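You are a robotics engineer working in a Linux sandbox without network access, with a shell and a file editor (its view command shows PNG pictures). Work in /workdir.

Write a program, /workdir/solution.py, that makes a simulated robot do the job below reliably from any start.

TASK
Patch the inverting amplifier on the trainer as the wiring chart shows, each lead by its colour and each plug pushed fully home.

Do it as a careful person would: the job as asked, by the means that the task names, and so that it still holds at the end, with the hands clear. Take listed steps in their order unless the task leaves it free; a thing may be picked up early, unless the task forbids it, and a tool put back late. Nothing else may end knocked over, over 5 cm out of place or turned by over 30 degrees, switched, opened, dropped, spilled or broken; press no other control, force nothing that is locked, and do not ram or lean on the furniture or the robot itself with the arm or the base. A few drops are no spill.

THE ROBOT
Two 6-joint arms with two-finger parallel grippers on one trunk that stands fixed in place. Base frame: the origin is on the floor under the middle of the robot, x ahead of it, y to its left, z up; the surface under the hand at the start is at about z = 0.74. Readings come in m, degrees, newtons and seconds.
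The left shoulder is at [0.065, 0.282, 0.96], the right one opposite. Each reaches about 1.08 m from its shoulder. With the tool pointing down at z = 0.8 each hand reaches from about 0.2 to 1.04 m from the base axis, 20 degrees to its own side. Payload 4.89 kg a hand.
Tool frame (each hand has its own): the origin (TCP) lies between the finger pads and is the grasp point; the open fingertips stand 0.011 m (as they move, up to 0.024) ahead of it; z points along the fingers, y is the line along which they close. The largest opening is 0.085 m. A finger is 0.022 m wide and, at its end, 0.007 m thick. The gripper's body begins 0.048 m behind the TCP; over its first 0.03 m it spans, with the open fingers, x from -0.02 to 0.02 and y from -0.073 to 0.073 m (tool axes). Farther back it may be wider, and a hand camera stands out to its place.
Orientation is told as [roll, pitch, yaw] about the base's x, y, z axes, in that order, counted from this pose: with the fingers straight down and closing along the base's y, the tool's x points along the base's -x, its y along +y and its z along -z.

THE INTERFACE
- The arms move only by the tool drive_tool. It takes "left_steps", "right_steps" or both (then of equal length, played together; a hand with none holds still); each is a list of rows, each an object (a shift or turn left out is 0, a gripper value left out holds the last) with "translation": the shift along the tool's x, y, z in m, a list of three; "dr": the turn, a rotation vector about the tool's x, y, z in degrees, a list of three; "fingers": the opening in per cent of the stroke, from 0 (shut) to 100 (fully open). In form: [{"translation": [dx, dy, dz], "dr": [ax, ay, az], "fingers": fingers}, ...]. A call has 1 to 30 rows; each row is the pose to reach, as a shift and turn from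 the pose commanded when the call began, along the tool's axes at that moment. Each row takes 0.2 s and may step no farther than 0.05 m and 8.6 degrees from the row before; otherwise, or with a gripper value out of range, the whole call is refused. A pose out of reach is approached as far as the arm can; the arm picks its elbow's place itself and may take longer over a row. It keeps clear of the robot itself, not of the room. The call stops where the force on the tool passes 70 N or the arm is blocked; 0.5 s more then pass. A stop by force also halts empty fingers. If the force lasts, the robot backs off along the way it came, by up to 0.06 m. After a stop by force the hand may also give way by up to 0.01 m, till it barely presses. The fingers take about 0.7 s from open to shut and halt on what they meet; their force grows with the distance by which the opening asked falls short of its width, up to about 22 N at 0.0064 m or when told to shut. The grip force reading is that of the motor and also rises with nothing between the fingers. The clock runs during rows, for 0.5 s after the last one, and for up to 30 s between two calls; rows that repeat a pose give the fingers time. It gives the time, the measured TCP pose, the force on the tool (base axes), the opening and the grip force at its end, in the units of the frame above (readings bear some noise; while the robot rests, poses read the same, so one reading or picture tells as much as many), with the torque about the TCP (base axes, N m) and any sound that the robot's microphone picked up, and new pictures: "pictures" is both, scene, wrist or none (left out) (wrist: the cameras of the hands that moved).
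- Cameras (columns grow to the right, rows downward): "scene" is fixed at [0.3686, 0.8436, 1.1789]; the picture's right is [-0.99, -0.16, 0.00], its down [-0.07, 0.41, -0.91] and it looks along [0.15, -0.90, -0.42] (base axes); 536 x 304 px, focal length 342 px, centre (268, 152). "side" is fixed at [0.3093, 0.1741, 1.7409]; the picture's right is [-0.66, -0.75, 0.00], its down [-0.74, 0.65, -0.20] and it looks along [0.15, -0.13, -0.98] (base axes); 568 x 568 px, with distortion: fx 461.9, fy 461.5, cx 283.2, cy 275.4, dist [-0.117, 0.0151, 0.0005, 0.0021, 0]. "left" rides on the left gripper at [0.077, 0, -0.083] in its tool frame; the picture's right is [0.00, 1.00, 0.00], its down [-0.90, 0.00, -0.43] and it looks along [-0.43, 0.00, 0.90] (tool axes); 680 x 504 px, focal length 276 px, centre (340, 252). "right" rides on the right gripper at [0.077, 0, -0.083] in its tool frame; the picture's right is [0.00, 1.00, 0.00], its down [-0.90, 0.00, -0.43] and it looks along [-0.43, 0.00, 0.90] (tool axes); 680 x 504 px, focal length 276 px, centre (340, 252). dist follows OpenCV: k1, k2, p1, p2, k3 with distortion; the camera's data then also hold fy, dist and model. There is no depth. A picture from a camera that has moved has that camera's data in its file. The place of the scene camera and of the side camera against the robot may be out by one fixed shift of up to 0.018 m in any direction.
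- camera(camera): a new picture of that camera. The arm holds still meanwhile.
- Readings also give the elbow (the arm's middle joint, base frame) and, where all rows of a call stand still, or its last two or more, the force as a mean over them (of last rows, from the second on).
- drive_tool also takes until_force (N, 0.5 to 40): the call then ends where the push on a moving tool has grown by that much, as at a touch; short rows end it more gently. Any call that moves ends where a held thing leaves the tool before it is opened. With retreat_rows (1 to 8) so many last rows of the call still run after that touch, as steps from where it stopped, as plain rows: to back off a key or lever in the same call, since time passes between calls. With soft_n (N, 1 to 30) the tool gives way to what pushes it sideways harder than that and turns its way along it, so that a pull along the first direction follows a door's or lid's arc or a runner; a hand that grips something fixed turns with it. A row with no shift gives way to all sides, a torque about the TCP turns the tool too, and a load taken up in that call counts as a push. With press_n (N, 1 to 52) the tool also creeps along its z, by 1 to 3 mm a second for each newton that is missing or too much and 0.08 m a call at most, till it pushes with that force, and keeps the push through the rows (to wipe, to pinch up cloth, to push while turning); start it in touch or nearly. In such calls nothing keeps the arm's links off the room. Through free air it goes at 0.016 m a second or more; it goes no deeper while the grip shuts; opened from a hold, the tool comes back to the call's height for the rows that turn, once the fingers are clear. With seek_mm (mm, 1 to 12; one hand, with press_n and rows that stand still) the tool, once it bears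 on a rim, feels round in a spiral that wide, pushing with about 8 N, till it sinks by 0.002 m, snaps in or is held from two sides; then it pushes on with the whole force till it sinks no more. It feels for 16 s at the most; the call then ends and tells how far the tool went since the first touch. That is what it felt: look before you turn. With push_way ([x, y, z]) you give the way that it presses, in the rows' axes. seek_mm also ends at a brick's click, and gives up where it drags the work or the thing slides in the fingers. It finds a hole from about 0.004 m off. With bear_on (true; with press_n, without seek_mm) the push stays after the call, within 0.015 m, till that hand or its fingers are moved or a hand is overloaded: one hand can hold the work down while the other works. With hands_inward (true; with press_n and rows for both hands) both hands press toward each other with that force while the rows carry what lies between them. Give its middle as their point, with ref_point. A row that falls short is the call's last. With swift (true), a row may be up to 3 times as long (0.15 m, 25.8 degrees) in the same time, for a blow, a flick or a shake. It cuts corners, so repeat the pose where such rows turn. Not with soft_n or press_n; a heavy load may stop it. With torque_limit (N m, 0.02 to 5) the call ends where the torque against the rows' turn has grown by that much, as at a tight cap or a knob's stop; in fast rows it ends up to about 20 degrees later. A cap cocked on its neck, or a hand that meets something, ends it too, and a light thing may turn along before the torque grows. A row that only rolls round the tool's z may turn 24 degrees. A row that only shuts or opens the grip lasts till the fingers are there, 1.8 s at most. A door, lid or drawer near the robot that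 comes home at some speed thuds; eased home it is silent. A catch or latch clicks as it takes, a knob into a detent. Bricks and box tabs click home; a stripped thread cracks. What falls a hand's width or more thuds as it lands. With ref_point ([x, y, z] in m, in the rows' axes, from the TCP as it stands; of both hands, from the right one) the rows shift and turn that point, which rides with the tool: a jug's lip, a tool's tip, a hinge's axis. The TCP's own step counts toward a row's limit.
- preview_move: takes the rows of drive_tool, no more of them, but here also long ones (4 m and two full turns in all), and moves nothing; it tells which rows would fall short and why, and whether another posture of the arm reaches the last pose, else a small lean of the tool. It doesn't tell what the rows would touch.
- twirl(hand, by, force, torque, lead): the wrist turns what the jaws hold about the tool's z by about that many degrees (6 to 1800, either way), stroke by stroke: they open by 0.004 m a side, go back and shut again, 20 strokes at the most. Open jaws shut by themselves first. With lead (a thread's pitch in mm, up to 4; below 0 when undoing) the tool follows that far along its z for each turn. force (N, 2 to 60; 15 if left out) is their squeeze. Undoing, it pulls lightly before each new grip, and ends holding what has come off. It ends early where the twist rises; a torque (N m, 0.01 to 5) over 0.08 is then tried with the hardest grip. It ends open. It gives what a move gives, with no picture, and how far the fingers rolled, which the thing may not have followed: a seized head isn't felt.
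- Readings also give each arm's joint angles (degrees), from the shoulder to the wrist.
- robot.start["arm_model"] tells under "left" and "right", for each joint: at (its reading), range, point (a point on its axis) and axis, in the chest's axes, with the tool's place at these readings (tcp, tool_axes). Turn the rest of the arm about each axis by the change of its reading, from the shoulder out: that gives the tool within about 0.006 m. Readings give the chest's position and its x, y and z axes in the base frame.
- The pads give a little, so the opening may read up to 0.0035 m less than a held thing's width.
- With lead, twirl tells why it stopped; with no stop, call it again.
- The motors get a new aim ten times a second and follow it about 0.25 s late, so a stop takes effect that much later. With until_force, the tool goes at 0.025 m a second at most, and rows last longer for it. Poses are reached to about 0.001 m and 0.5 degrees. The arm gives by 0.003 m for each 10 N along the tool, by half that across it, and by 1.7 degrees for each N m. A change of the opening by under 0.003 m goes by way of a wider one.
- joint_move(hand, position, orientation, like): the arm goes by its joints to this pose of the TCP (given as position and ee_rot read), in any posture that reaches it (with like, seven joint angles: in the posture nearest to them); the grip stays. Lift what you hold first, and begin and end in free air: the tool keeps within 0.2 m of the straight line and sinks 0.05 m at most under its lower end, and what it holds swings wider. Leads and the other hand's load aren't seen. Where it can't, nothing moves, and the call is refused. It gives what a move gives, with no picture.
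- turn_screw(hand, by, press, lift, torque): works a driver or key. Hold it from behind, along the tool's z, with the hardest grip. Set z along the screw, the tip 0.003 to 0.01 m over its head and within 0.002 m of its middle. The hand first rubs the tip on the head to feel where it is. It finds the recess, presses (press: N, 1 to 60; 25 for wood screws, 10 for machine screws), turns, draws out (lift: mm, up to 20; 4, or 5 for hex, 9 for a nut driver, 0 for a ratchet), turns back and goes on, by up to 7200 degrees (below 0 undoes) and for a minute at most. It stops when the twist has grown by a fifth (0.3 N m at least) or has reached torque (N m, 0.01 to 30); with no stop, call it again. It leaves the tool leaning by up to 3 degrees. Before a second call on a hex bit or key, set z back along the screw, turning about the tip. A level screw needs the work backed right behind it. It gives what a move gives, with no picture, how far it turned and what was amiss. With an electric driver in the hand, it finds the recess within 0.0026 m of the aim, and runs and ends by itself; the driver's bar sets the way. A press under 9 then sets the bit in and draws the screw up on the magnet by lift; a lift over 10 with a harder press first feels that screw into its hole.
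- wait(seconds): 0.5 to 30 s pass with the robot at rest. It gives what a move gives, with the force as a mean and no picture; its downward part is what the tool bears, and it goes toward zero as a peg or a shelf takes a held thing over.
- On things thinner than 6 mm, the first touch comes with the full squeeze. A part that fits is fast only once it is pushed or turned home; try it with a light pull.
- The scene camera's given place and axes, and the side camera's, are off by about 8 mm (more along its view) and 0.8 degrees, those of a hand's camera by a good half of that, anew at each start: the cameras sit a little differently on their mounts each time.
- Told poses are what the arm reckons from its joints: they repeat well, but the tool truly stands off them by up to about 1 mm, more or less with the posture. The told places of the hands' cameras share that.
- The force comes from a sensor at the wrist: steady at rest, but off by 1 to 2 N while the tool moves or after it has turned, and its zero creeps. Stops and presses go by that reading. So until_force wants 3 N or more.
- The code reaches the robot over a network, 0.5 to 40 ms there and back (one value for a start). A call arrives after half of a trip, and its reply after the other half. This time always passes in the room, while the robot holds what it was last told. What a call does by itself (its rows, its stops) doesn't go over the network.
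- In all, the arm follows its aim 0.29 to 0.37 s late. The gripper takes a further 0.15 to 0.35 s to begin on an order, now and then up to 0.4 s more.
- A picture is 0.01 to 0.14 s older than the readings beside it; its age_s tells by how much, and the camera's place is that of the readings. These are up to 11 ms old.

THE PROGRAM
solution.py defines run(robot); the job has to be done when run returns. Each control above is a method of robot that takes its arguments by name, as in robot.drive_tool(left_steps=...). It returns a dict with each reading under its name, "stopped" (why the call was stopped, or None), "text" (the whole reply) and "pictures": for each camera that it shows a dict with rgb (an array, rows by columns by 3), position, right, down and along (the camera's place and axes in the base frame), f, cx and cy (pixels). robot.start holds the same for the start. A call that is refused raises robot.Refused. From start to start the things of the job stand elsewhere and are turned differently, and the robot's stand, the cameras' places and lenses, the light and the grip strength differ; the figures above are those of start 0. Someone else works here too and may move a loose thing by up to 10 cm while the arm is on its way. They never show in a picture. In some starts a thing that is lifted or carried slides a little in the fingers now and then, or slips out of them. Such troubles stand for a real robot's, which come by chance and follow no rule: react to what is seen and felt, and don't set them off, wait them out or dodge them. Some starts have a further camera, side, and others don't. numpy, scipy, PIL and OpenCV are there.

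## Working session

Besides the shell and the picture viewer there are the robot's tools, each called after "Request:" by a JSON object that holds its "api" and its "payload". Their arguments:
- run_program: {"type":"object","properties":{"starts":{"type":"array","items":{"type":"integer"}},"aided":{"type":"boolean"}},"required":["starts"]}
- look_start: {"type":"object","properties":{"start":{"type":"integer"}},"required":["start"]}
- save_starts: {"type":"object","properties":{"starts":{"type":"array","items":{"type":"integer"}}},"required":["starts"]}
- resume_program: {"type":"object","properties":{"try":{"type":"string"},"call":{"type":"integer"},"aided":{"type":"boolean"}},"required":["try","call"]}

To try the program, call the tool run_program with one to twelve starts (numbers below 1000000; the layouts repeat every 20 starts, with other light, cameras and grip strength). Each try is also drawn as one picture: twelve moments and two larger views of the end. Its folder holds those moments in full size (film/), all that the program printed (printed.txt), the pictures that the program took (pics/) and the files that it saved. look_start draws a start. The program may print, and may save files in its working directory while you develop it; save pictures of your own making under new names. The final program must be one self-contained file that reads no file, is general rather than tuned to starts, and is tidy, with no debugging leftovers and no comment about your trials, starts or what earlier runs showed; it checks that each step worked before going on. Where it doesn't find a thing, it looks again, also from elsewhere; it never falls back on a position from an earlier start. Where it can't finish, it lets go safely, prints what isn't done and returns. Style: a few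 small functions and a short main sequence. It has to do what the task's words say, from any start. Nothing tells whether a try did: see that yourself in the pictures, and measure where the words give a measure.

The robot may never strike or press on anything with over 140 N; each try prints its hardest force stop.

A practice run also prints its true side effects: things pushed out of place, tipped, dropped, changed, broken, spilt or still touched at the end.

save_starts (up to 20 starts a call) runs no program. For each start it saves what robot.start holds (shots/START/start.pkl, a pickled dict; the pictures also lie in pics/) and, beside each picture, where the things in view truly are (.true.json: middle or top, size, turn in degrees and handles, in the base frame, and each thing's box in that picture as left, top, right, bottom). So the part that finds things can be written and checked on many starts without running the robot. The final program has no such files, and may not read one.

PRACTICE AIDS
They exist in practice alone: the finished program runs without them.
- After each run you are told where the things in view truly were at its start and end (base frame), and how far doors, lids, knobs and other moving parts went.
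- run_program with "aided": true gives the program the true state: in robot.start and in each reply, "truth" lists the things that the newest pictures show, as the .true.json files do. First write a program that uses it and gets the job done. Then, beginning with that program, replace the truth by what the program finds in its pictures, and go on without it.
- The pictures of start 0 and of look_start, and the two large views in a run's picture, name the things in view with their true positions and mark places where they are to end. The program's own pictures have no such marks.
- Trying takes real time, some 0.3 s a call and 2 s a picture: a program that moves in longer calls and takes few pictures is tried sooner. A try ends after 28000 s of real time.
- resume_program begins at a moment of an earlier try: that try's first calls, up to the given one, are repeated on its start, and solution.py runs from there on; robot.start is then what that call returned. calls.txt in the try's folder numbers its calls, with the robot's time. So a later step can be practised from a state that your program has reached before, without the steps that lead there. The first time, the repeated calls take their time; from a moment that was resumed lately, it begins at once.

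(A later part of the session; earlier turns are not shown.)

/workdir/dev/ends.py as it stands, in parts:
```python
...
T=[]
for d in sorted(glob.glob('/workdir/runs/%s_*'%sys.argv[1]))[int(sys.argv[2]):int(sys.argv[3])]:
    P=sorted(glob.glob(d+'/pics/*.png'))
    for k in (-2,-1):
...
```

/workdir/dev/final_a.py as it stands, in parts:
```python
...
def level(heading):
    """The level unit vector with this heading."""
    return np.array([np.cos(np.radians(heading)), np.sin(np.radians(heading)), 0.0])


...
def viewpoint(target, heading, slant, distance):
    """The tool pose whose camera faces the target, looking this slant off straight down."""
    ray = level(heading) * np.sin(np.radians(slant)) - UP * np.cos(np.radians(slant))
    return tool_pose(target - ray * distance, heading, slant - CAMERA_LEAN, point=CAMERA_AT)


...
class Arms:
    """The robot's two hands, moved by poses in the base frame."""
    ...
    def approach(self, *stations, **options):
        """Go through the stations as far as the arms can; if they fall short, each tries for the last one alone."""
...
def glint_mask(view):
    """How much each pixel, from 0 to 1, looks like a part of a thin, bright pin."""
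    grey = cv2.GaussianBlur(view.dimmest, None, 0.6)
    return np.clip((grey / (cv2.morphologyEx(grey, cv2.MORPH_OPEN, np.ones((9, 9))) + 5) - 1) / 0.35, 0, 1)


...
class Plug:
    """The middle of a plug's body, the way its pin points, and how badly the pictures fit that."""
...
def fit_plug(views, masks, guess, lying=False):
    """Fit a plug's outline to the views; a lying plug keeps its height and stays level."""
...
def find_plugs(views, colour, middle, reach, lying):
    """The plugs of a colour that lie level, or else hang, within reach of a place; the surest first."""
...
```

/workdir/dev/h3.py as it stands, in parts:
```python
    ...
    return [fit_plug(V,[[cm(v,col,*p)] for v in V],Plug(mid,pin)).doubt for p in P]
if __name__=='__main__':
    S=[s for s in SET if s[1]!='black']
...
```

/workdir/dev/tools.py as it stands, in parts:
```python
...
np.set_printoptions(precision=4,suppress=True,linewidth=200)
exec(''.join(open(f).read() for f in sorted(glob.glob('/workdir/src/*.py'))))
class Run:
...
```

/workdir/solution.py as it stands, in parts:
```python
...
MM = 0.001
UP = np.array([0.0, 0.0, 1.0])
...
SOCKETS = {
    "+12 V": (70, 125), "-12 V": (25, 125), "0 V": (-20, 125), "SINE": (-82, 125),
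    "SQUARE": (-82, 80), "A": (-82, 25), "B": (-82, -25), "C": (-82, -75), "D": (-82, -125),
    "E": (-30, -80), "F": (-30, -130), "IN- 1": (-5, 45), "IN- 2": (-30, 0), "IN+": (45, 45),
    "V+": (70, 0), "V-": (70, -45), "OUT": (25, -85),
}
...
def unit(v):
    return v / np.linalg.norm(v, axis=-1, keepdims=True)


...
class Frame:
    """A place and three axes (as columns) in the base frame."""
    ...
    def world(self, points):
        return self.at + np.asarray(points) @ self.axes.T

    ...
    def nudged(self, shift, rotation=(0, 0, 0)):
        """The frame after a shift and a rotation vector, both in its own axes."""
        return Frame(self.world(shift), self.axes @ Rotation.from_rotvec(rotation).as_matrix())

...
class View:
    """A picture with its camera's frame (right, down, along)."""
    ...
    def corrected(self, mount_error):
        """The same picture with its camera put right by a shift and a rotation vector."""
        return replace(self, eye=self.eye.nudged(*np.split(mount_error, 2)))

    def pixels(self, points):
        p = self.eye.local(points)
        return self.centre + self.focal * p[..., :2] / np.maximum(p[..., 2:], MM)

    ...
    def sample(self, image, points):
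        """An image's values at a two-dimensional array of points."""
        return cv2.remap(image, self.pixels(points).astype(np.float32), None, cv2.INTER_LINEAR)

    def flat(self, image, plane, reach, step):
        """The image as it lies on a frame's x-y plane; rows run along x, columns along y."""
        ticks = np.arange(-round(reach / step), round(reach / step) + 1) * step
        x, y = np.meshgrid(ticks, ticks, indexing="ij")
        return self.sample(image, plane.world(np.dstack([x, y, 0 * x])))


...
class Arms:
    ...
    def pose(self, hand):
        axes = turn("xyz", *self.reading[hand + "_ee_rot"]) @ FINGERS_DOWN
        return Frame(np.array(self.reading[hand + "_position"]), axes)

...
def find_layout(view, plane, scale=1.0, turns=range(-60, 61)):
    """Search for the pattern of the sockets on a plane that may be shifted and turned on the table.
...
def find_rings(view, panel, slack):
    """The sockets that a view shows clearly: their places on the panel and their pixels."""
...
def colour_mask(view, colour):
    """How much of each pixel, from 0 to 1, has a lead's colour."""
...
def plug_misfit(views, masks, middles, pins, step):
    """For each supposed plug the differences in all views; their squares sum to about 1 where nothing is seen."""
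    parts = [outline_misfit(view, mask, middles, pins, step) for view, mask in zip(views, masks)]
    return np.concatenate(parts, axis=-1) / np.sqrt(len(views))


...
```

View /workdir/v/m.png

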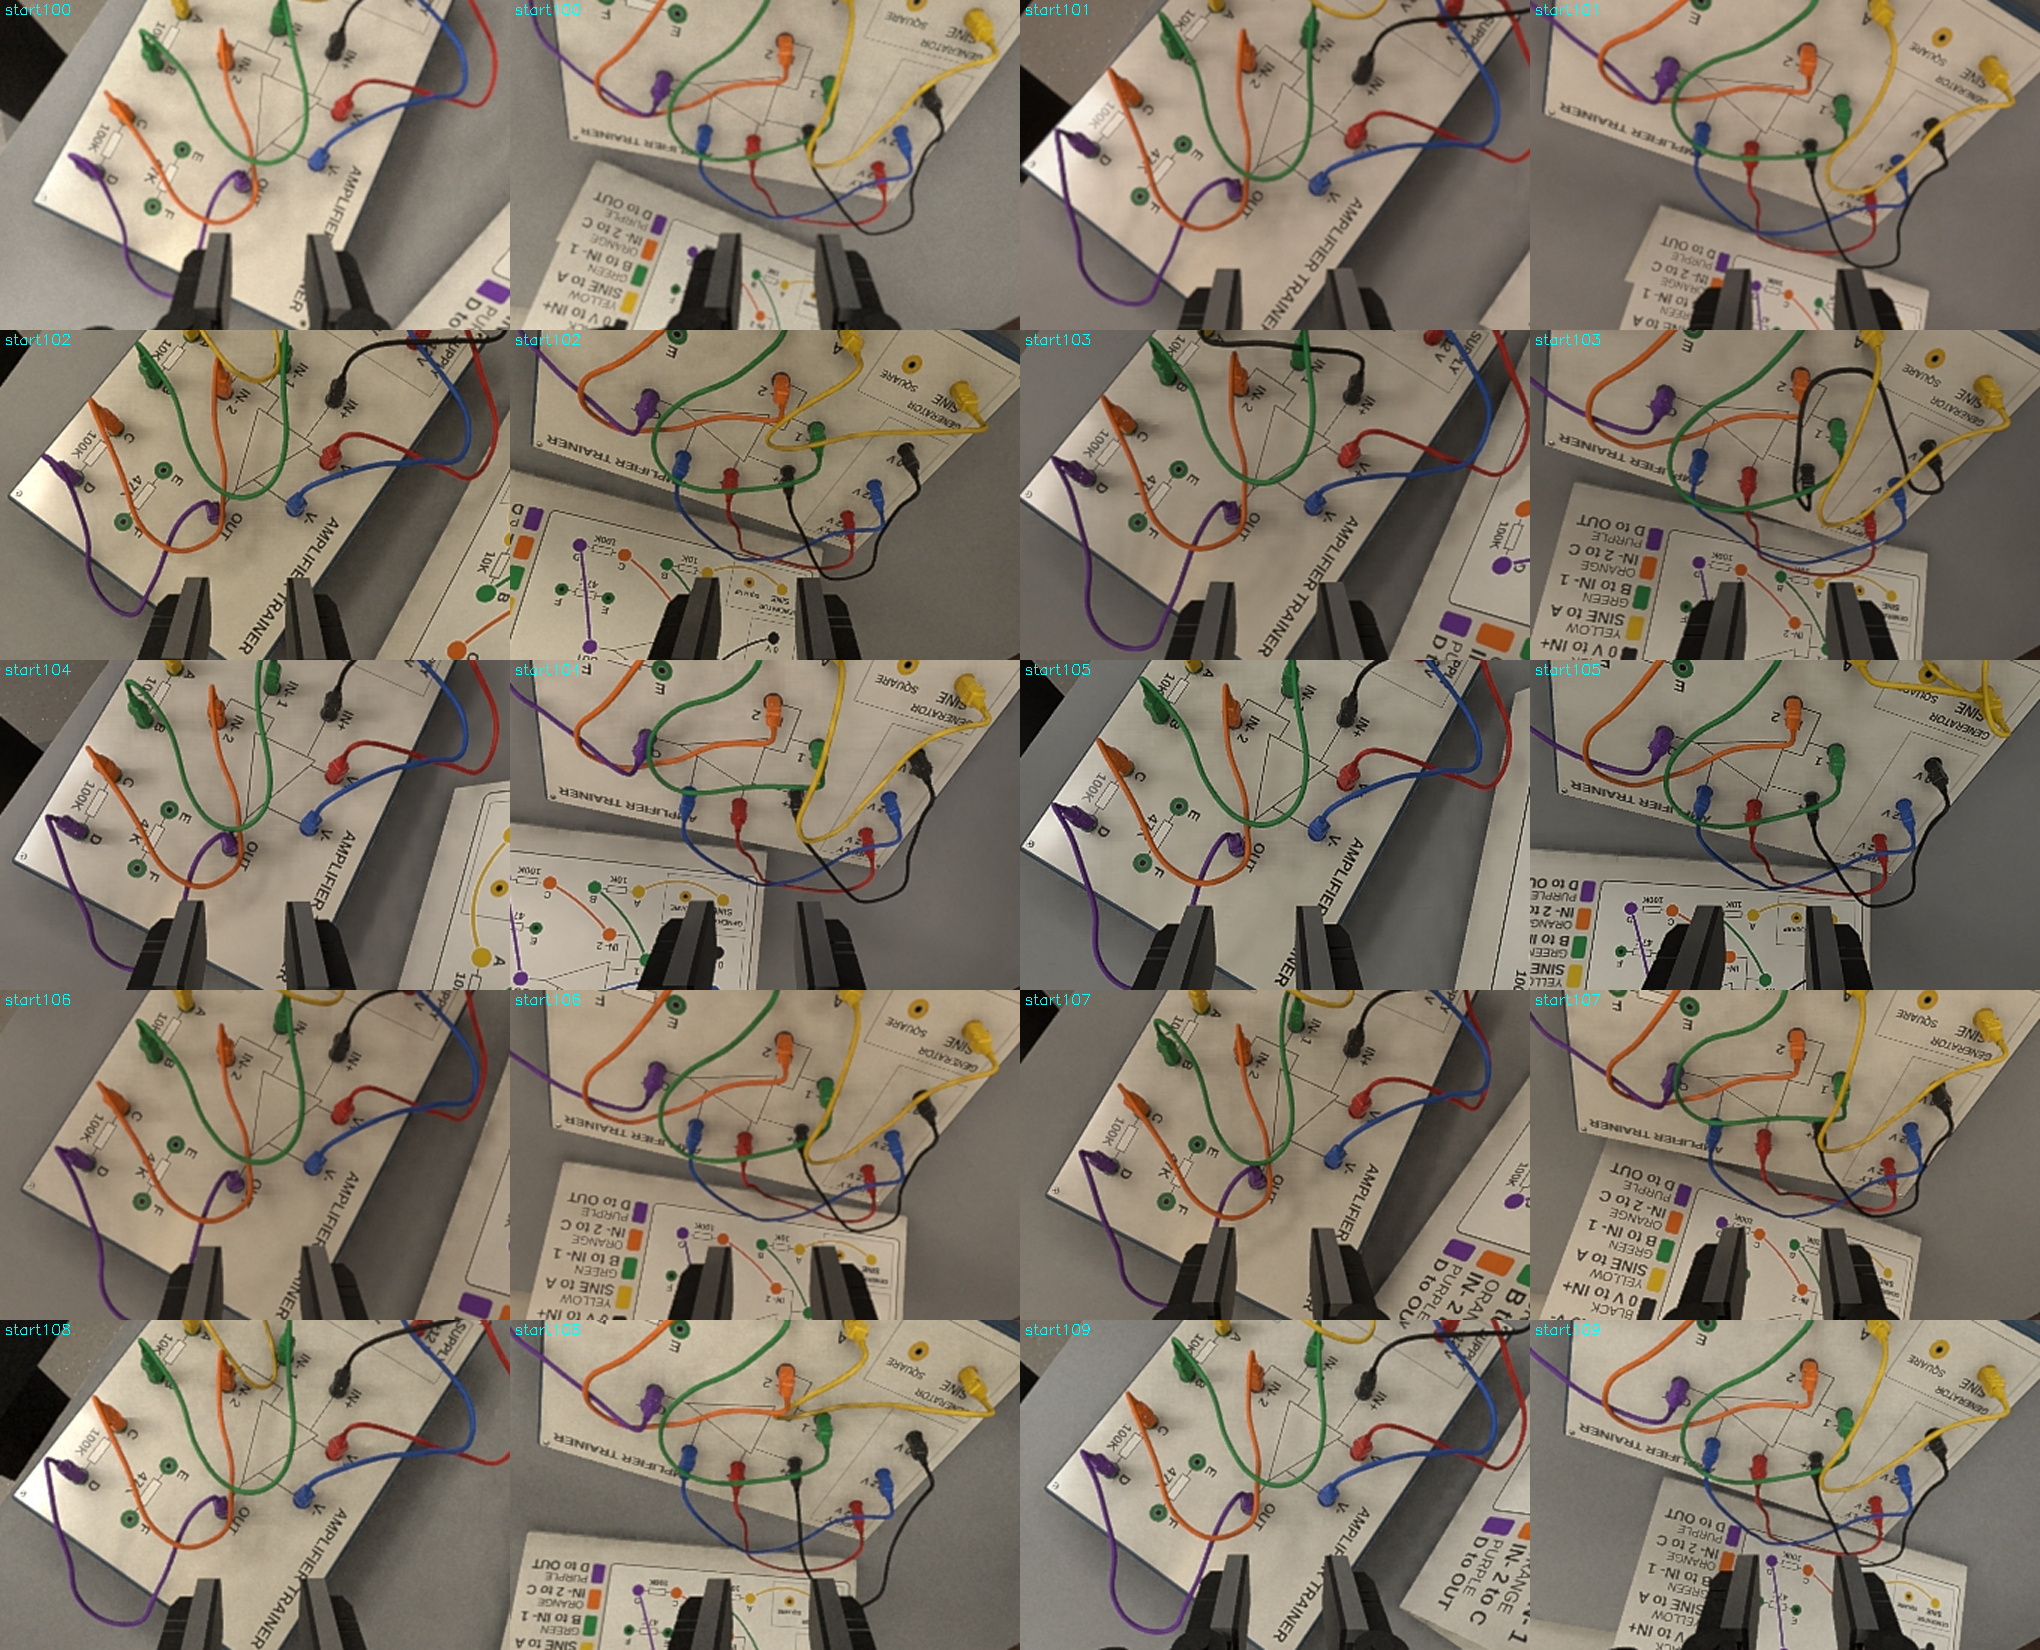

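```bash
cd /workdir && cat > dev/depth.py <<'EOF'
# rectified side views of the plugs at the end of each try
import sys,glob,json
exec(open('/workdir/solution.py').read())
def load(p):
    j=json.load(open(p[:-3]+'json')); ax=Rotation.from_matrix(np.column_stack([j['right'],j['down'],j['along']])).as_matrix()
    return View('left' if 'left' in p else 'right',np.float32(cv2.imread(p)[...,::-1]),Frame(np.array(j['position']),ax),j['f'],np.array([j['cx'],j['cy']])-0.5)
W=[('purple','D'),('purple','OUT'),('orange','C'),('orange','IN- 2'),('green','B'),('yellow','A'),('red','V+'),('blue','V-')]
rows=[]
for d in sorted(glob.glob('/workdir/runs/%s_*'%sys.argv[1])):
    P=[p for p in sorted(glob.glob(d+'/pics/*.png')) if not p.split('/')[-1].startswith('000')]
    V=[load(p) for p in P[:17]]
    panel=find_layout(V[0],Frame(np.array([0.51,0.075,0.79]),np.eye(3)))[1]
    S=[]
    for v in V[1:]:
        c,seen=find_layout(v,panel,turns=range(-6,7))
        if c>5 and np.linalg.norm(seen.at-panel.at)<0.04: S.append((v,*find_rings(v,seen,7*MM)))
    un=lambda x:(panel.nudged(x[:3],x[3]*UP),{'left':x[4:10],'right':x[10:]})
    def mis(x):
        f,e=un(x); return np.append(np.concatenate([v.corrected(e[v.hand]).pixels(f.world(a))-b for v,a,b in S]),x[4:]*50)
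    face,err=un(least_squares(mis,np.zeros(16),loss='soft_l1',f_scale=0.5,x_scale=MM).x)
    E=[]
    for p in P[-4:]:
        v=load(p); v=v.corrected(err[v.hand]); w=np.median(v.flat(v.rgb,face,0.1,2*MM),axis=(0,1)); E.append(replace(v,rgb=np.float32(v.rgb/(w/w[1]))))
    out=[];tiles=[]
    for col,name in W:
        s=face.world(np.append(SOCKETS[name],0)*MM); masks=[[colour_mask(v,col)] for v in E]
        hs=np.arange(8,28,0.25); mids=s+np.outer(hs*MM,UP)
        dd=(plug_misfit(E,masks,mids,np.tile(-UP,(len(hs),1)),0.5)**2).sum(axis=1); out.append(hs[dd.argmin()])
        for v in (E[1],E[3]):
            side=unit(np.cross(s-v.eye.at,UP)); o,h=np.meshgrid(np.arange(-15,15,0.3),np.arange(40,-12,-0.4))
            t=np.clip(v.sample(v.rgb,s+MM*(h[...,None]*UP+o[...,None]*side))*1.2,0,255).astype(np.uint8)[...,::-1].copy(); t[100,:8]=t[100,-8:]=(255,255,0); tiles.append(t)
    print(d.split('_')[-1],dict(zip([n for _,n in W],map(float,out))),flush=True); rows.append(np.hstack(tiles))
cv2.imwrite('/workdir/v/m.png',np.vstack(rows))
EOF
python dev/depth.py 032
```

```text
start100 {'D': 12.0, 'OUT': 9.75, 'C': 10.25, 'IN- 2': 10.0, 'B': 9.0, 'A': 9.75, 'V+': 9.75, 'V-': 9.0}
start101 {'D': 11.5, 'OUT': 10.5, 'C': 10.25, 'IN- 2': 9.5, 'B': 8.25, 'A': 10.0, 'V+': 10.0, 'V-': 8.0}
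start102 {'D': 12.5, 'OUT': 11.5, 'C': 12.0, 'IN- 2': 10.0, 'B': 10.0, 'A': 11.0, 'V+': 8.5, 'V-': 9.25}
start103 {'D': 12.25, 'OUT': 10.5, 'C': 11.25, 'IN- 2': 9.25, 'B': 9.5, 'A': 10.75, 'V+': 8.0, 'V-': 10.0}
start104 {'D': 12.0, 'OUT': 11.0, 'C': 10.5, 'IN- 2': 11.0, 'B': 8.25, 'A': 10.25, 'V+': 10.25, 'V-': 11.25}
start105 {'D': 12.25, 'OUT': 10.0, 'C': 12.0, 'IN- 2': 9.75, 'B': 8.75, 'A': 10.75, 'V+': 9.5, 'V-': 9.75}
start106 {'D': 12.25, 'OUT': 9.25, 'C': 11.0, 'IN- 2': 10.5, 'B': 9.5, 'A': 10.5, 'V+': 9.25, 'V-': 9.75}
start107 {'D': 12.25, 'OUT': 11.25, 'C': 11.75, 'IN- 2': 11.25, 'B': 8.75, 'A': 11.0, 'V+': 9.25, 'V-': 11.75}
start108 {'D': 12.5, 'OUT': 12.0, 'C': 11.75, 'IN- 2': 9.5, 'B': 9.0, 'A': 11.0, 'V+': 9.25, 'V-': 9.0}
start109 {'D': 12.75, 'OUT': 11.5, 'C': 12.25, 'IN- 2': 9.75, 'B': 8.75, 'A': 11.5, 'V+': 8.25, 'V-': 9.25}
```

View /workdir/v/m.png

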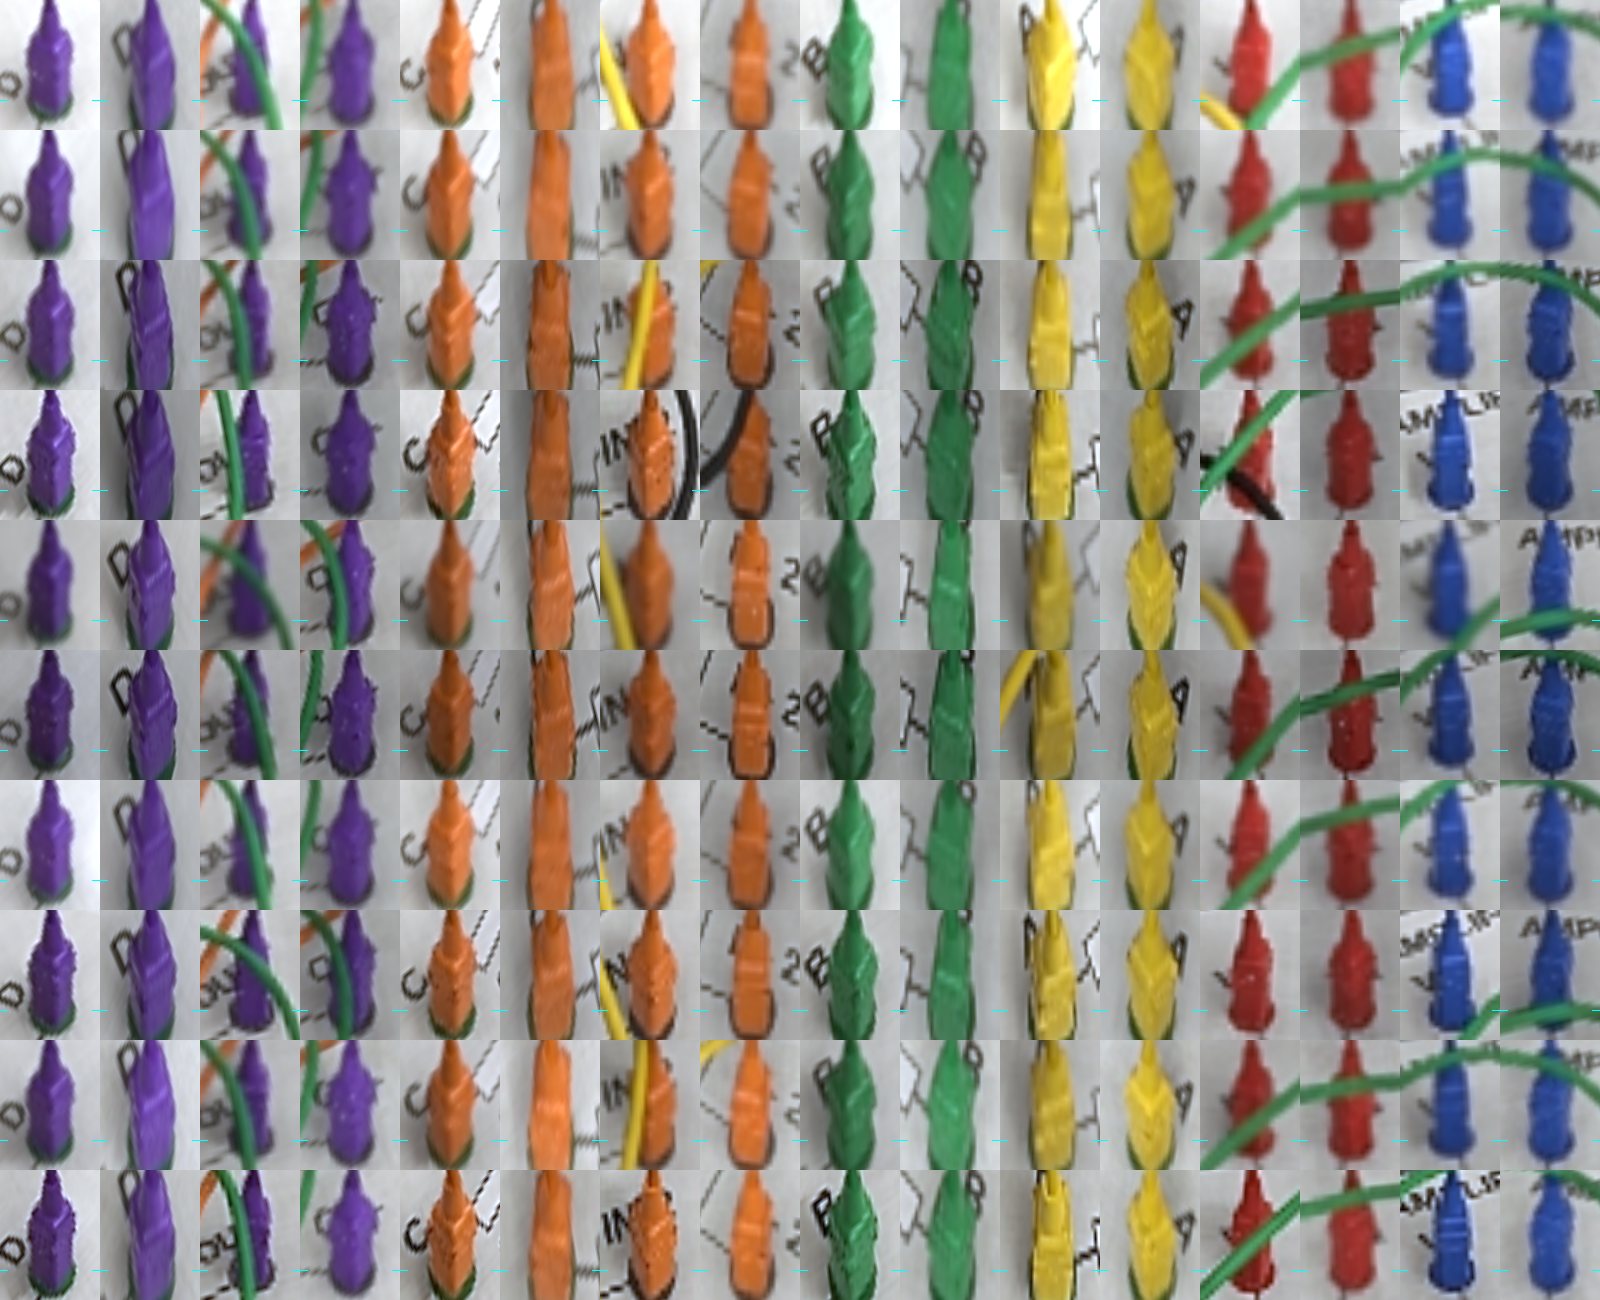

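```bash
cd /workdir && (cat dev/final_a.py; cat <<'EOF'

def run(robot):
    arms = Arms(robot); seen = {}
    for target, heading in (([0.45, -0.08, 0.79], 90), ([0.50, -0.05, 0.79], 90), ([0.55, -0.07, 0.79], 90), ([0.50, 0.0, 0.79], 90), ([0.48, 0.04, 0.79], 60), ([0.48, 0.06, 0.79], 45)):
        arms.approach({'right': viewpoint(np.array(target), heading, -12, 0.22)})
        T = robot.camera(camera='right')['truth']
        T = T if isinstance(T, list) else [t for v in T.values() for t in v]
        print(len(T), [(t['name'][:6], t['centre']) for t in T if 'plug' in t['name'] and t['name'][:3] in ('pur', 'ora', 'gre')])
EOF
) > solution.py; grep -n "" runs/032_start105/printed.txt; python - <<'EOF'
import glob
for r in ('032_start103','032_start105'):
    P=sorted(glob.glob('/workdir/runs/%s/pics/*.png'%r)); print(r,len(P),' '.join(p.split('/')[-1][:5] for p in P))
EOF
```

```text
1:Trouble with the yellow lead: a plug does not go home.
032_start103 132 000_l 000_r 000_s 000_s 002_l 006_l 008_l 011_l 013_l 015_l 018_l 020_l 023_l 027_r 029_r 032_r 034_r 036_r 039_r 041_r 044_r 048_r 050_l 051_r 056_r 073_r 075_l 078_l 080_l 081_r 090_l 091_r 094_l 095_r 101_l 102_r 115_l 116_r 120_l 135_l 137_r 139_r 142_r 143_l 153_r 156_l 158_l 160_l 161_r 169_l 170_r 173_l 174_r 179_l 180_r 193_l 194_r 198_l 202_l 203_r 207_l 220_l 222_r 224_r 226_r 227_l 238_l 239_r 242_l 243_r 249_l 250_r 263_l 264_r 268_r 281_r 283_l 285_l 287_l 288_r 295_l 296_r 299_l 300_r 305_l 306_r 319_l 320_r 323_l 336_l 338_r 340_r 342_r 343_l 351_l 352_r 354_l 355_r 360_l 361_r 372_l 373_r 376_r 389_r 391_l 393_l 395_l 396_r 403_l 404_r 407_l 408_r 413_l 414_r 426_l 427_r 430_l 443_l 445_r 447_r 449_r 450_l 457_l 458_r 460_l 461_r 467_l 468_r 480_l 482_l 485_r 488_r
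032_start105 137 000_l 000_r 000_s 000_s 002_l 006_l 008_l 011_l 013_l 015_l 018_l 020_l 023_l 027_r 029_r 032_r 034_r 036_r 039_r 041_r 044_r 048_r 050_l 051_r 056_r 073_r 075_l 078_l 080_l 081_r 090_l 091_r 094_l 095_r 101_l 102_r 115_l 116_r 120_l 135_l 137_r 139_r 142_r 143_l 151_l 152_r 154_l 155_r 161_l 162_r 173_l 174_r 178_l 192_l 194_r 196_r 199_r 200_l 207_l 208_r 211_l 212_r 218_l 219_r 232_l 233_r 236_r 249_r 251_l 253_l 256_l 257_r 264_l 265_r 267_l 268_r 275_l 276_r 288_l 289_r 292_l 305_l 307_r 309_r 311_r 312_l 320_l 321_r 323_l 324_r 330_l 331_r 342_l 343_r 346_r 359_r 361_l 363_l 365_l 366_r 374_l 375_r 377_l 378_r 383_l 384_r 396_l 397_r 400_l 413_l 415_r 417_r 419_r 420_l 427_l 428_r 430_l 431_r 439_l 440_r 444_l 445_r 460_l 462_r 464_r 466_r 467_l 475_l 476_r 478_l 479_r 485_l 486_r 498_l 500_l 503_r 505_r
```

Request:
{"api": "resume_program", "payload": {"try": "032_start109", "call": 411, "aided": true}}

```text
start 109: the program ran to its end; ended at 895 s after 12 calls; force stops 0; side effects: none; picture: runs/033_start109/film.png
truly, at the start (base frame, m): red patch lead middle [0.608, -0.265, 0.743]; red patch plug middle [0.633, -0.165, 0.745], turned -144.0 degrees; red patch plug middle [0.669, -0.182, 0.745], turned 96.0 degrees; blue patch lead middle [0.471, 0.433, 0.742]; blue patch plug middle [0.45, 0.333, 0.745], turned 99.0 degrees; blue patch plug middle [0.49, 0.332, 0.745], turned 84.0 degrees; black patch lead middle [0.576, 0.452, 0.742]; black patch plug middle [0.554, 0.351, 0.745], turned 78.0 degrees; black patch plug middle [0.594, 0.35, 0.745], turned 96.0 degrees; yellow patch lead middle [0.373, 0.448, 0.742]; yellow patch plug middle [0.346, 0.349, 0.745], turned 95.0 degrees; yellow patch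 plug middle [0.386, 0.346, 0.745], turned 80.0 degrees; green patch lead middle [0.552, -0.23, 0.743]; green patch plug middle [0.501, -0.142, 0.745], turned 163.0 degrees; green patch plug middle [0.538, -0.129, 0.745], turned -176.0 degrees; orange patch lead middle [0.651, 0.45, 0.742]
truly, at the end (base frame, m): red patch lead middle [0.667, 0.163, 0.818]; red patch plug middle [0.612, 0.1, 0.8], turned 55.0 degrees; red patch plug middle [0.622, 0.224, 0.8], turned -64.0 degrees; blue patch lead middle [0.638, 0.148, 0.831]; blue patch plug middle [0.577, 0.228, 0.8], turned 131.0 degrees; blue patch plug middle [0.608, 0.055, 0.8], turned -110.0 degrees; black patch lead middle [0.611, 0.214, 0.839]; black patch plug middle [0.532, 0.231, 0.8], turned 155.0 degrees; black patch plug middle [0.59, 0.147, 0.8], turned -66.0 degrees; yellow patch lead middle [0.519, 0.17, 0.844]; yellow patch plug middle [0.47, 0.236, 0.8], turned 115.0 degrees; yellow patch plug middle [0.462, 0.137, 0.8], turned 165.0 degrees; green patch lead middle [0.539, 0.08, 0.844]; green patch plug middle [0.458, 0.087, 0.8], turned -3.0 degrees; green patch plug middle [0.541, 0.151, 0.8], turned -83.0 degrees; orange patch lead middle [0.524, 0.031, 0.843]
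16 [('green ', [0.458, 0.087, 0.8]), ('green ', [0.541, 0.151, 0.8])]
16 [('green ', [0.458, 0.087, 0.8]), ('green ', [0.541, 0.151, 0.8])]
16 [('green ', [0.458, 0.087, 0.8]), ('green ', [0.541, 0.151, 0.8])]
16 [('green ', [0.458, 0.087, 0.8]), ('green ', [0.541, 0.151, 0.8])]
16 [('green ', [0.458, 0.087, 0.8]), ('green ', [0.541, 0.151, 0.8])]
16 [('green ', [0.458, 0.087, 0.8]), ('green ', [0.541, 0.151, 0.8])]
```

```bash
cd /workdir && cp dev/final_a.py solution.py
```

```text
(no output)
```

```bash
cd /workdir && python - <<'EOF'
import cv2,numpy as np
T=[]
for r,n in [(103,'193_left'),(103,'198_left'),(103,'202_left'),(103,'207_left'),(105,'420_left'),(105,'427_left'),(105,'428_right'),(105,'430_left'),(105,'431_right'),(105,'439_left'),(105,'440_right'),(105,'445_right')]:
    im=cv2.imread(f'runs/032_start{r}/pics/{n}.png')[130:400,170:510]; im=cv2.resize(im,None,fx=1.4,fy=1.4,interpolation=cv2.INTER_CUBIC); cv2.putText(im,f'{r} {n}',(4,14),0,0.5,(255,255,0),1); T.append(im)
cv2.imwrite('v/m.png',np.vstack([np.hstack(T[i:i+4]) for i in range(0,12,4)]))
EOF
```

```text
(no output)
```

View /workdir/v/m.png

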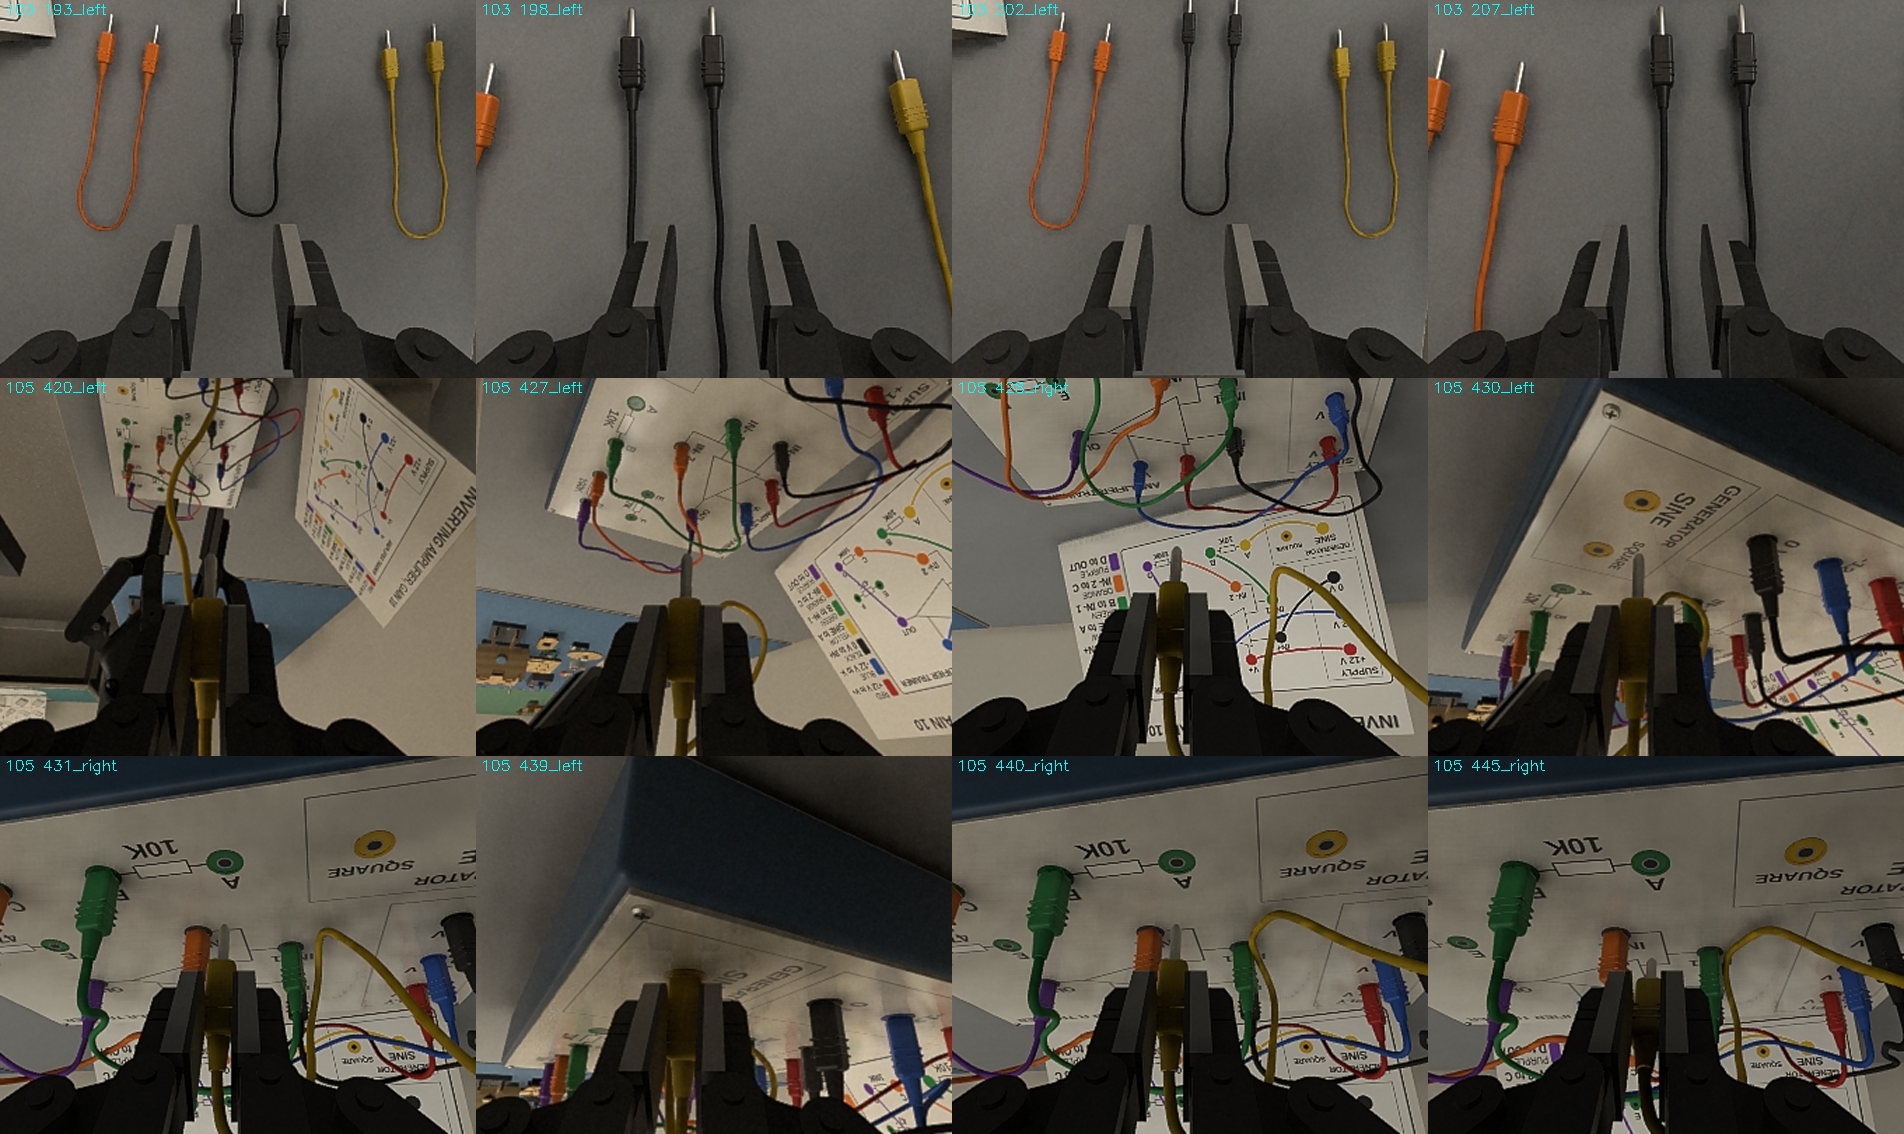

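```bash
cd /workdir && cat > dev/blk.py <<'EOF'
import sys,glob,json
exec(''.join(open(f).read() for f in sorted(glob.glob('/workdir/src/*.py'))))
np.set_printoptions(precision=4,suppress=True)
def load(p):
    j=json.load(open(p[:-3]+'json')); ax=Rotation.from_matrix(np.column_stack([j['right'],j['down'],j['along']])).as_matrix()
    return View('left' if 'left' in p else 'right',np.float32(cv2.imread(p)[...,::-1]),Frame(np.array(j['position']),ax),j['f'],np.array([j['cx'],j['cy']])-0.5)
def calib(d):
    P=[p for p in sorted(glob.glob(d+'/pics/*.png')) if not p.split('/')[-1].startswith('000')]
    V=[load(p) for p in P[:17]]
    panel=find_layout(V[0],Frame(np.array([0.51,0.075,0.79]),np.eye(3)))[1]; S=[]
    for v in V[1:]:
        c,seen=find_layout(v,panel,turns=range(-6,7))
        if c>5 and np.linalg.norm(seen.at-panel.at)<0.04: S.append((v,*find_rings(v,seen,7*MM)))
    un=lambda x:(panel.nudged(x[:3],x[3]*UP),{'left':x[4:10],'right':x[10:]})
    def mis(x):
        f,e=un(x); return np.append(np.concatenate([v.corrected(e[v.hand]).pixels(f.world(a))-b for v,a,b in S]),x[4:]*50)
    face,err=un(least_squares(mis,np.zeros(16),loss='soft_l1',f_scale=0.5,x_scale=MM).x); white={}
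    for v,_,_ in S: w=np.median(v.flat(v.rgb,face,0.05,2*MM),axis=(0,1)); white[v.hand]=w/w[1]
    def get(n):
        v=load(d+'/pics/'+n+'.png'); return replace(v.corrected(err[v.hand]),rgb=np.float32(v.rgb/white[v.hand]))
    return face,get
if __name__=='__main__':
    face,get=calib('/workdir/runs/032_start103'); T=[]
    for n,c,r in (('193_left',[0.48,0.355,0.745],0.2),('198_left',[0.463,0.355,0.745],0.008),('207_left',[0.503,0.353,0.745],0.008)):
        v=get(n); c=np.array(c); masks=[[colour_mask(v,'black'),glint_mask(v)]]
        print(n,[(p.middle,p.pin,round(p.doubt,3)) for p in find_plugs([v],'black',c,np.array([r,r,0]),True)], fit_plug([v],masks,Plug(c,level(-90)),True).doubt)
        T.append(np.hstack([cv2.resize(np.uint8(np.clip(a,0,255))[120:240,260:420],None,fx=3,fy=3) for a in (v.rgb[...,::-1]*1.5,np.dstack([masks[0][0]*255]*3),np.dstack([masks[0][1]*255]*3))]))
    cv2.imwrite('/workdir/v/m.png',np.vstack(T))
EOF
python dev/blk.py; grep -h -A1 "> find_plugs \[\[V[0-9]*\], black.*0.008" runs/0{19,20,21,30}_*/log.txt | grep -o "d0\.[0-9]*\|\[\] cpu" | sort | uniq -c | tr '\n' ' '
```

```text
193_left [(array([0.5033, 0.3543, 0.745 ]), array([-0.0542, -0.9985,  0.    ]), np.float64(0.092)), (array([0.4635, 0.3558, 0.745 ]), array([-0.057 , -0.9984,  0.    ]), np.float64(0.1))] 1.4200395772307468
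198_left [] 0.2515092620685466
207_left [(array([0.5041, 0.3546, 0.745 ]), array([-0.1149, -0.9934,  0.    ]), np.float64(0.236))] 0.24839112416997688
      2 [] cpu       1 d0.11       1 d0.12       2 d0.13       1 d0.15       1 d0.17       1 d0.18       5 d0.19       4 d0.20       5 d0.21       2 d0.22       4 d0.23       1 d0.24       4 d0.25       4 d0.26       3 d0.28       1 d0.31       1 d0.33 
```

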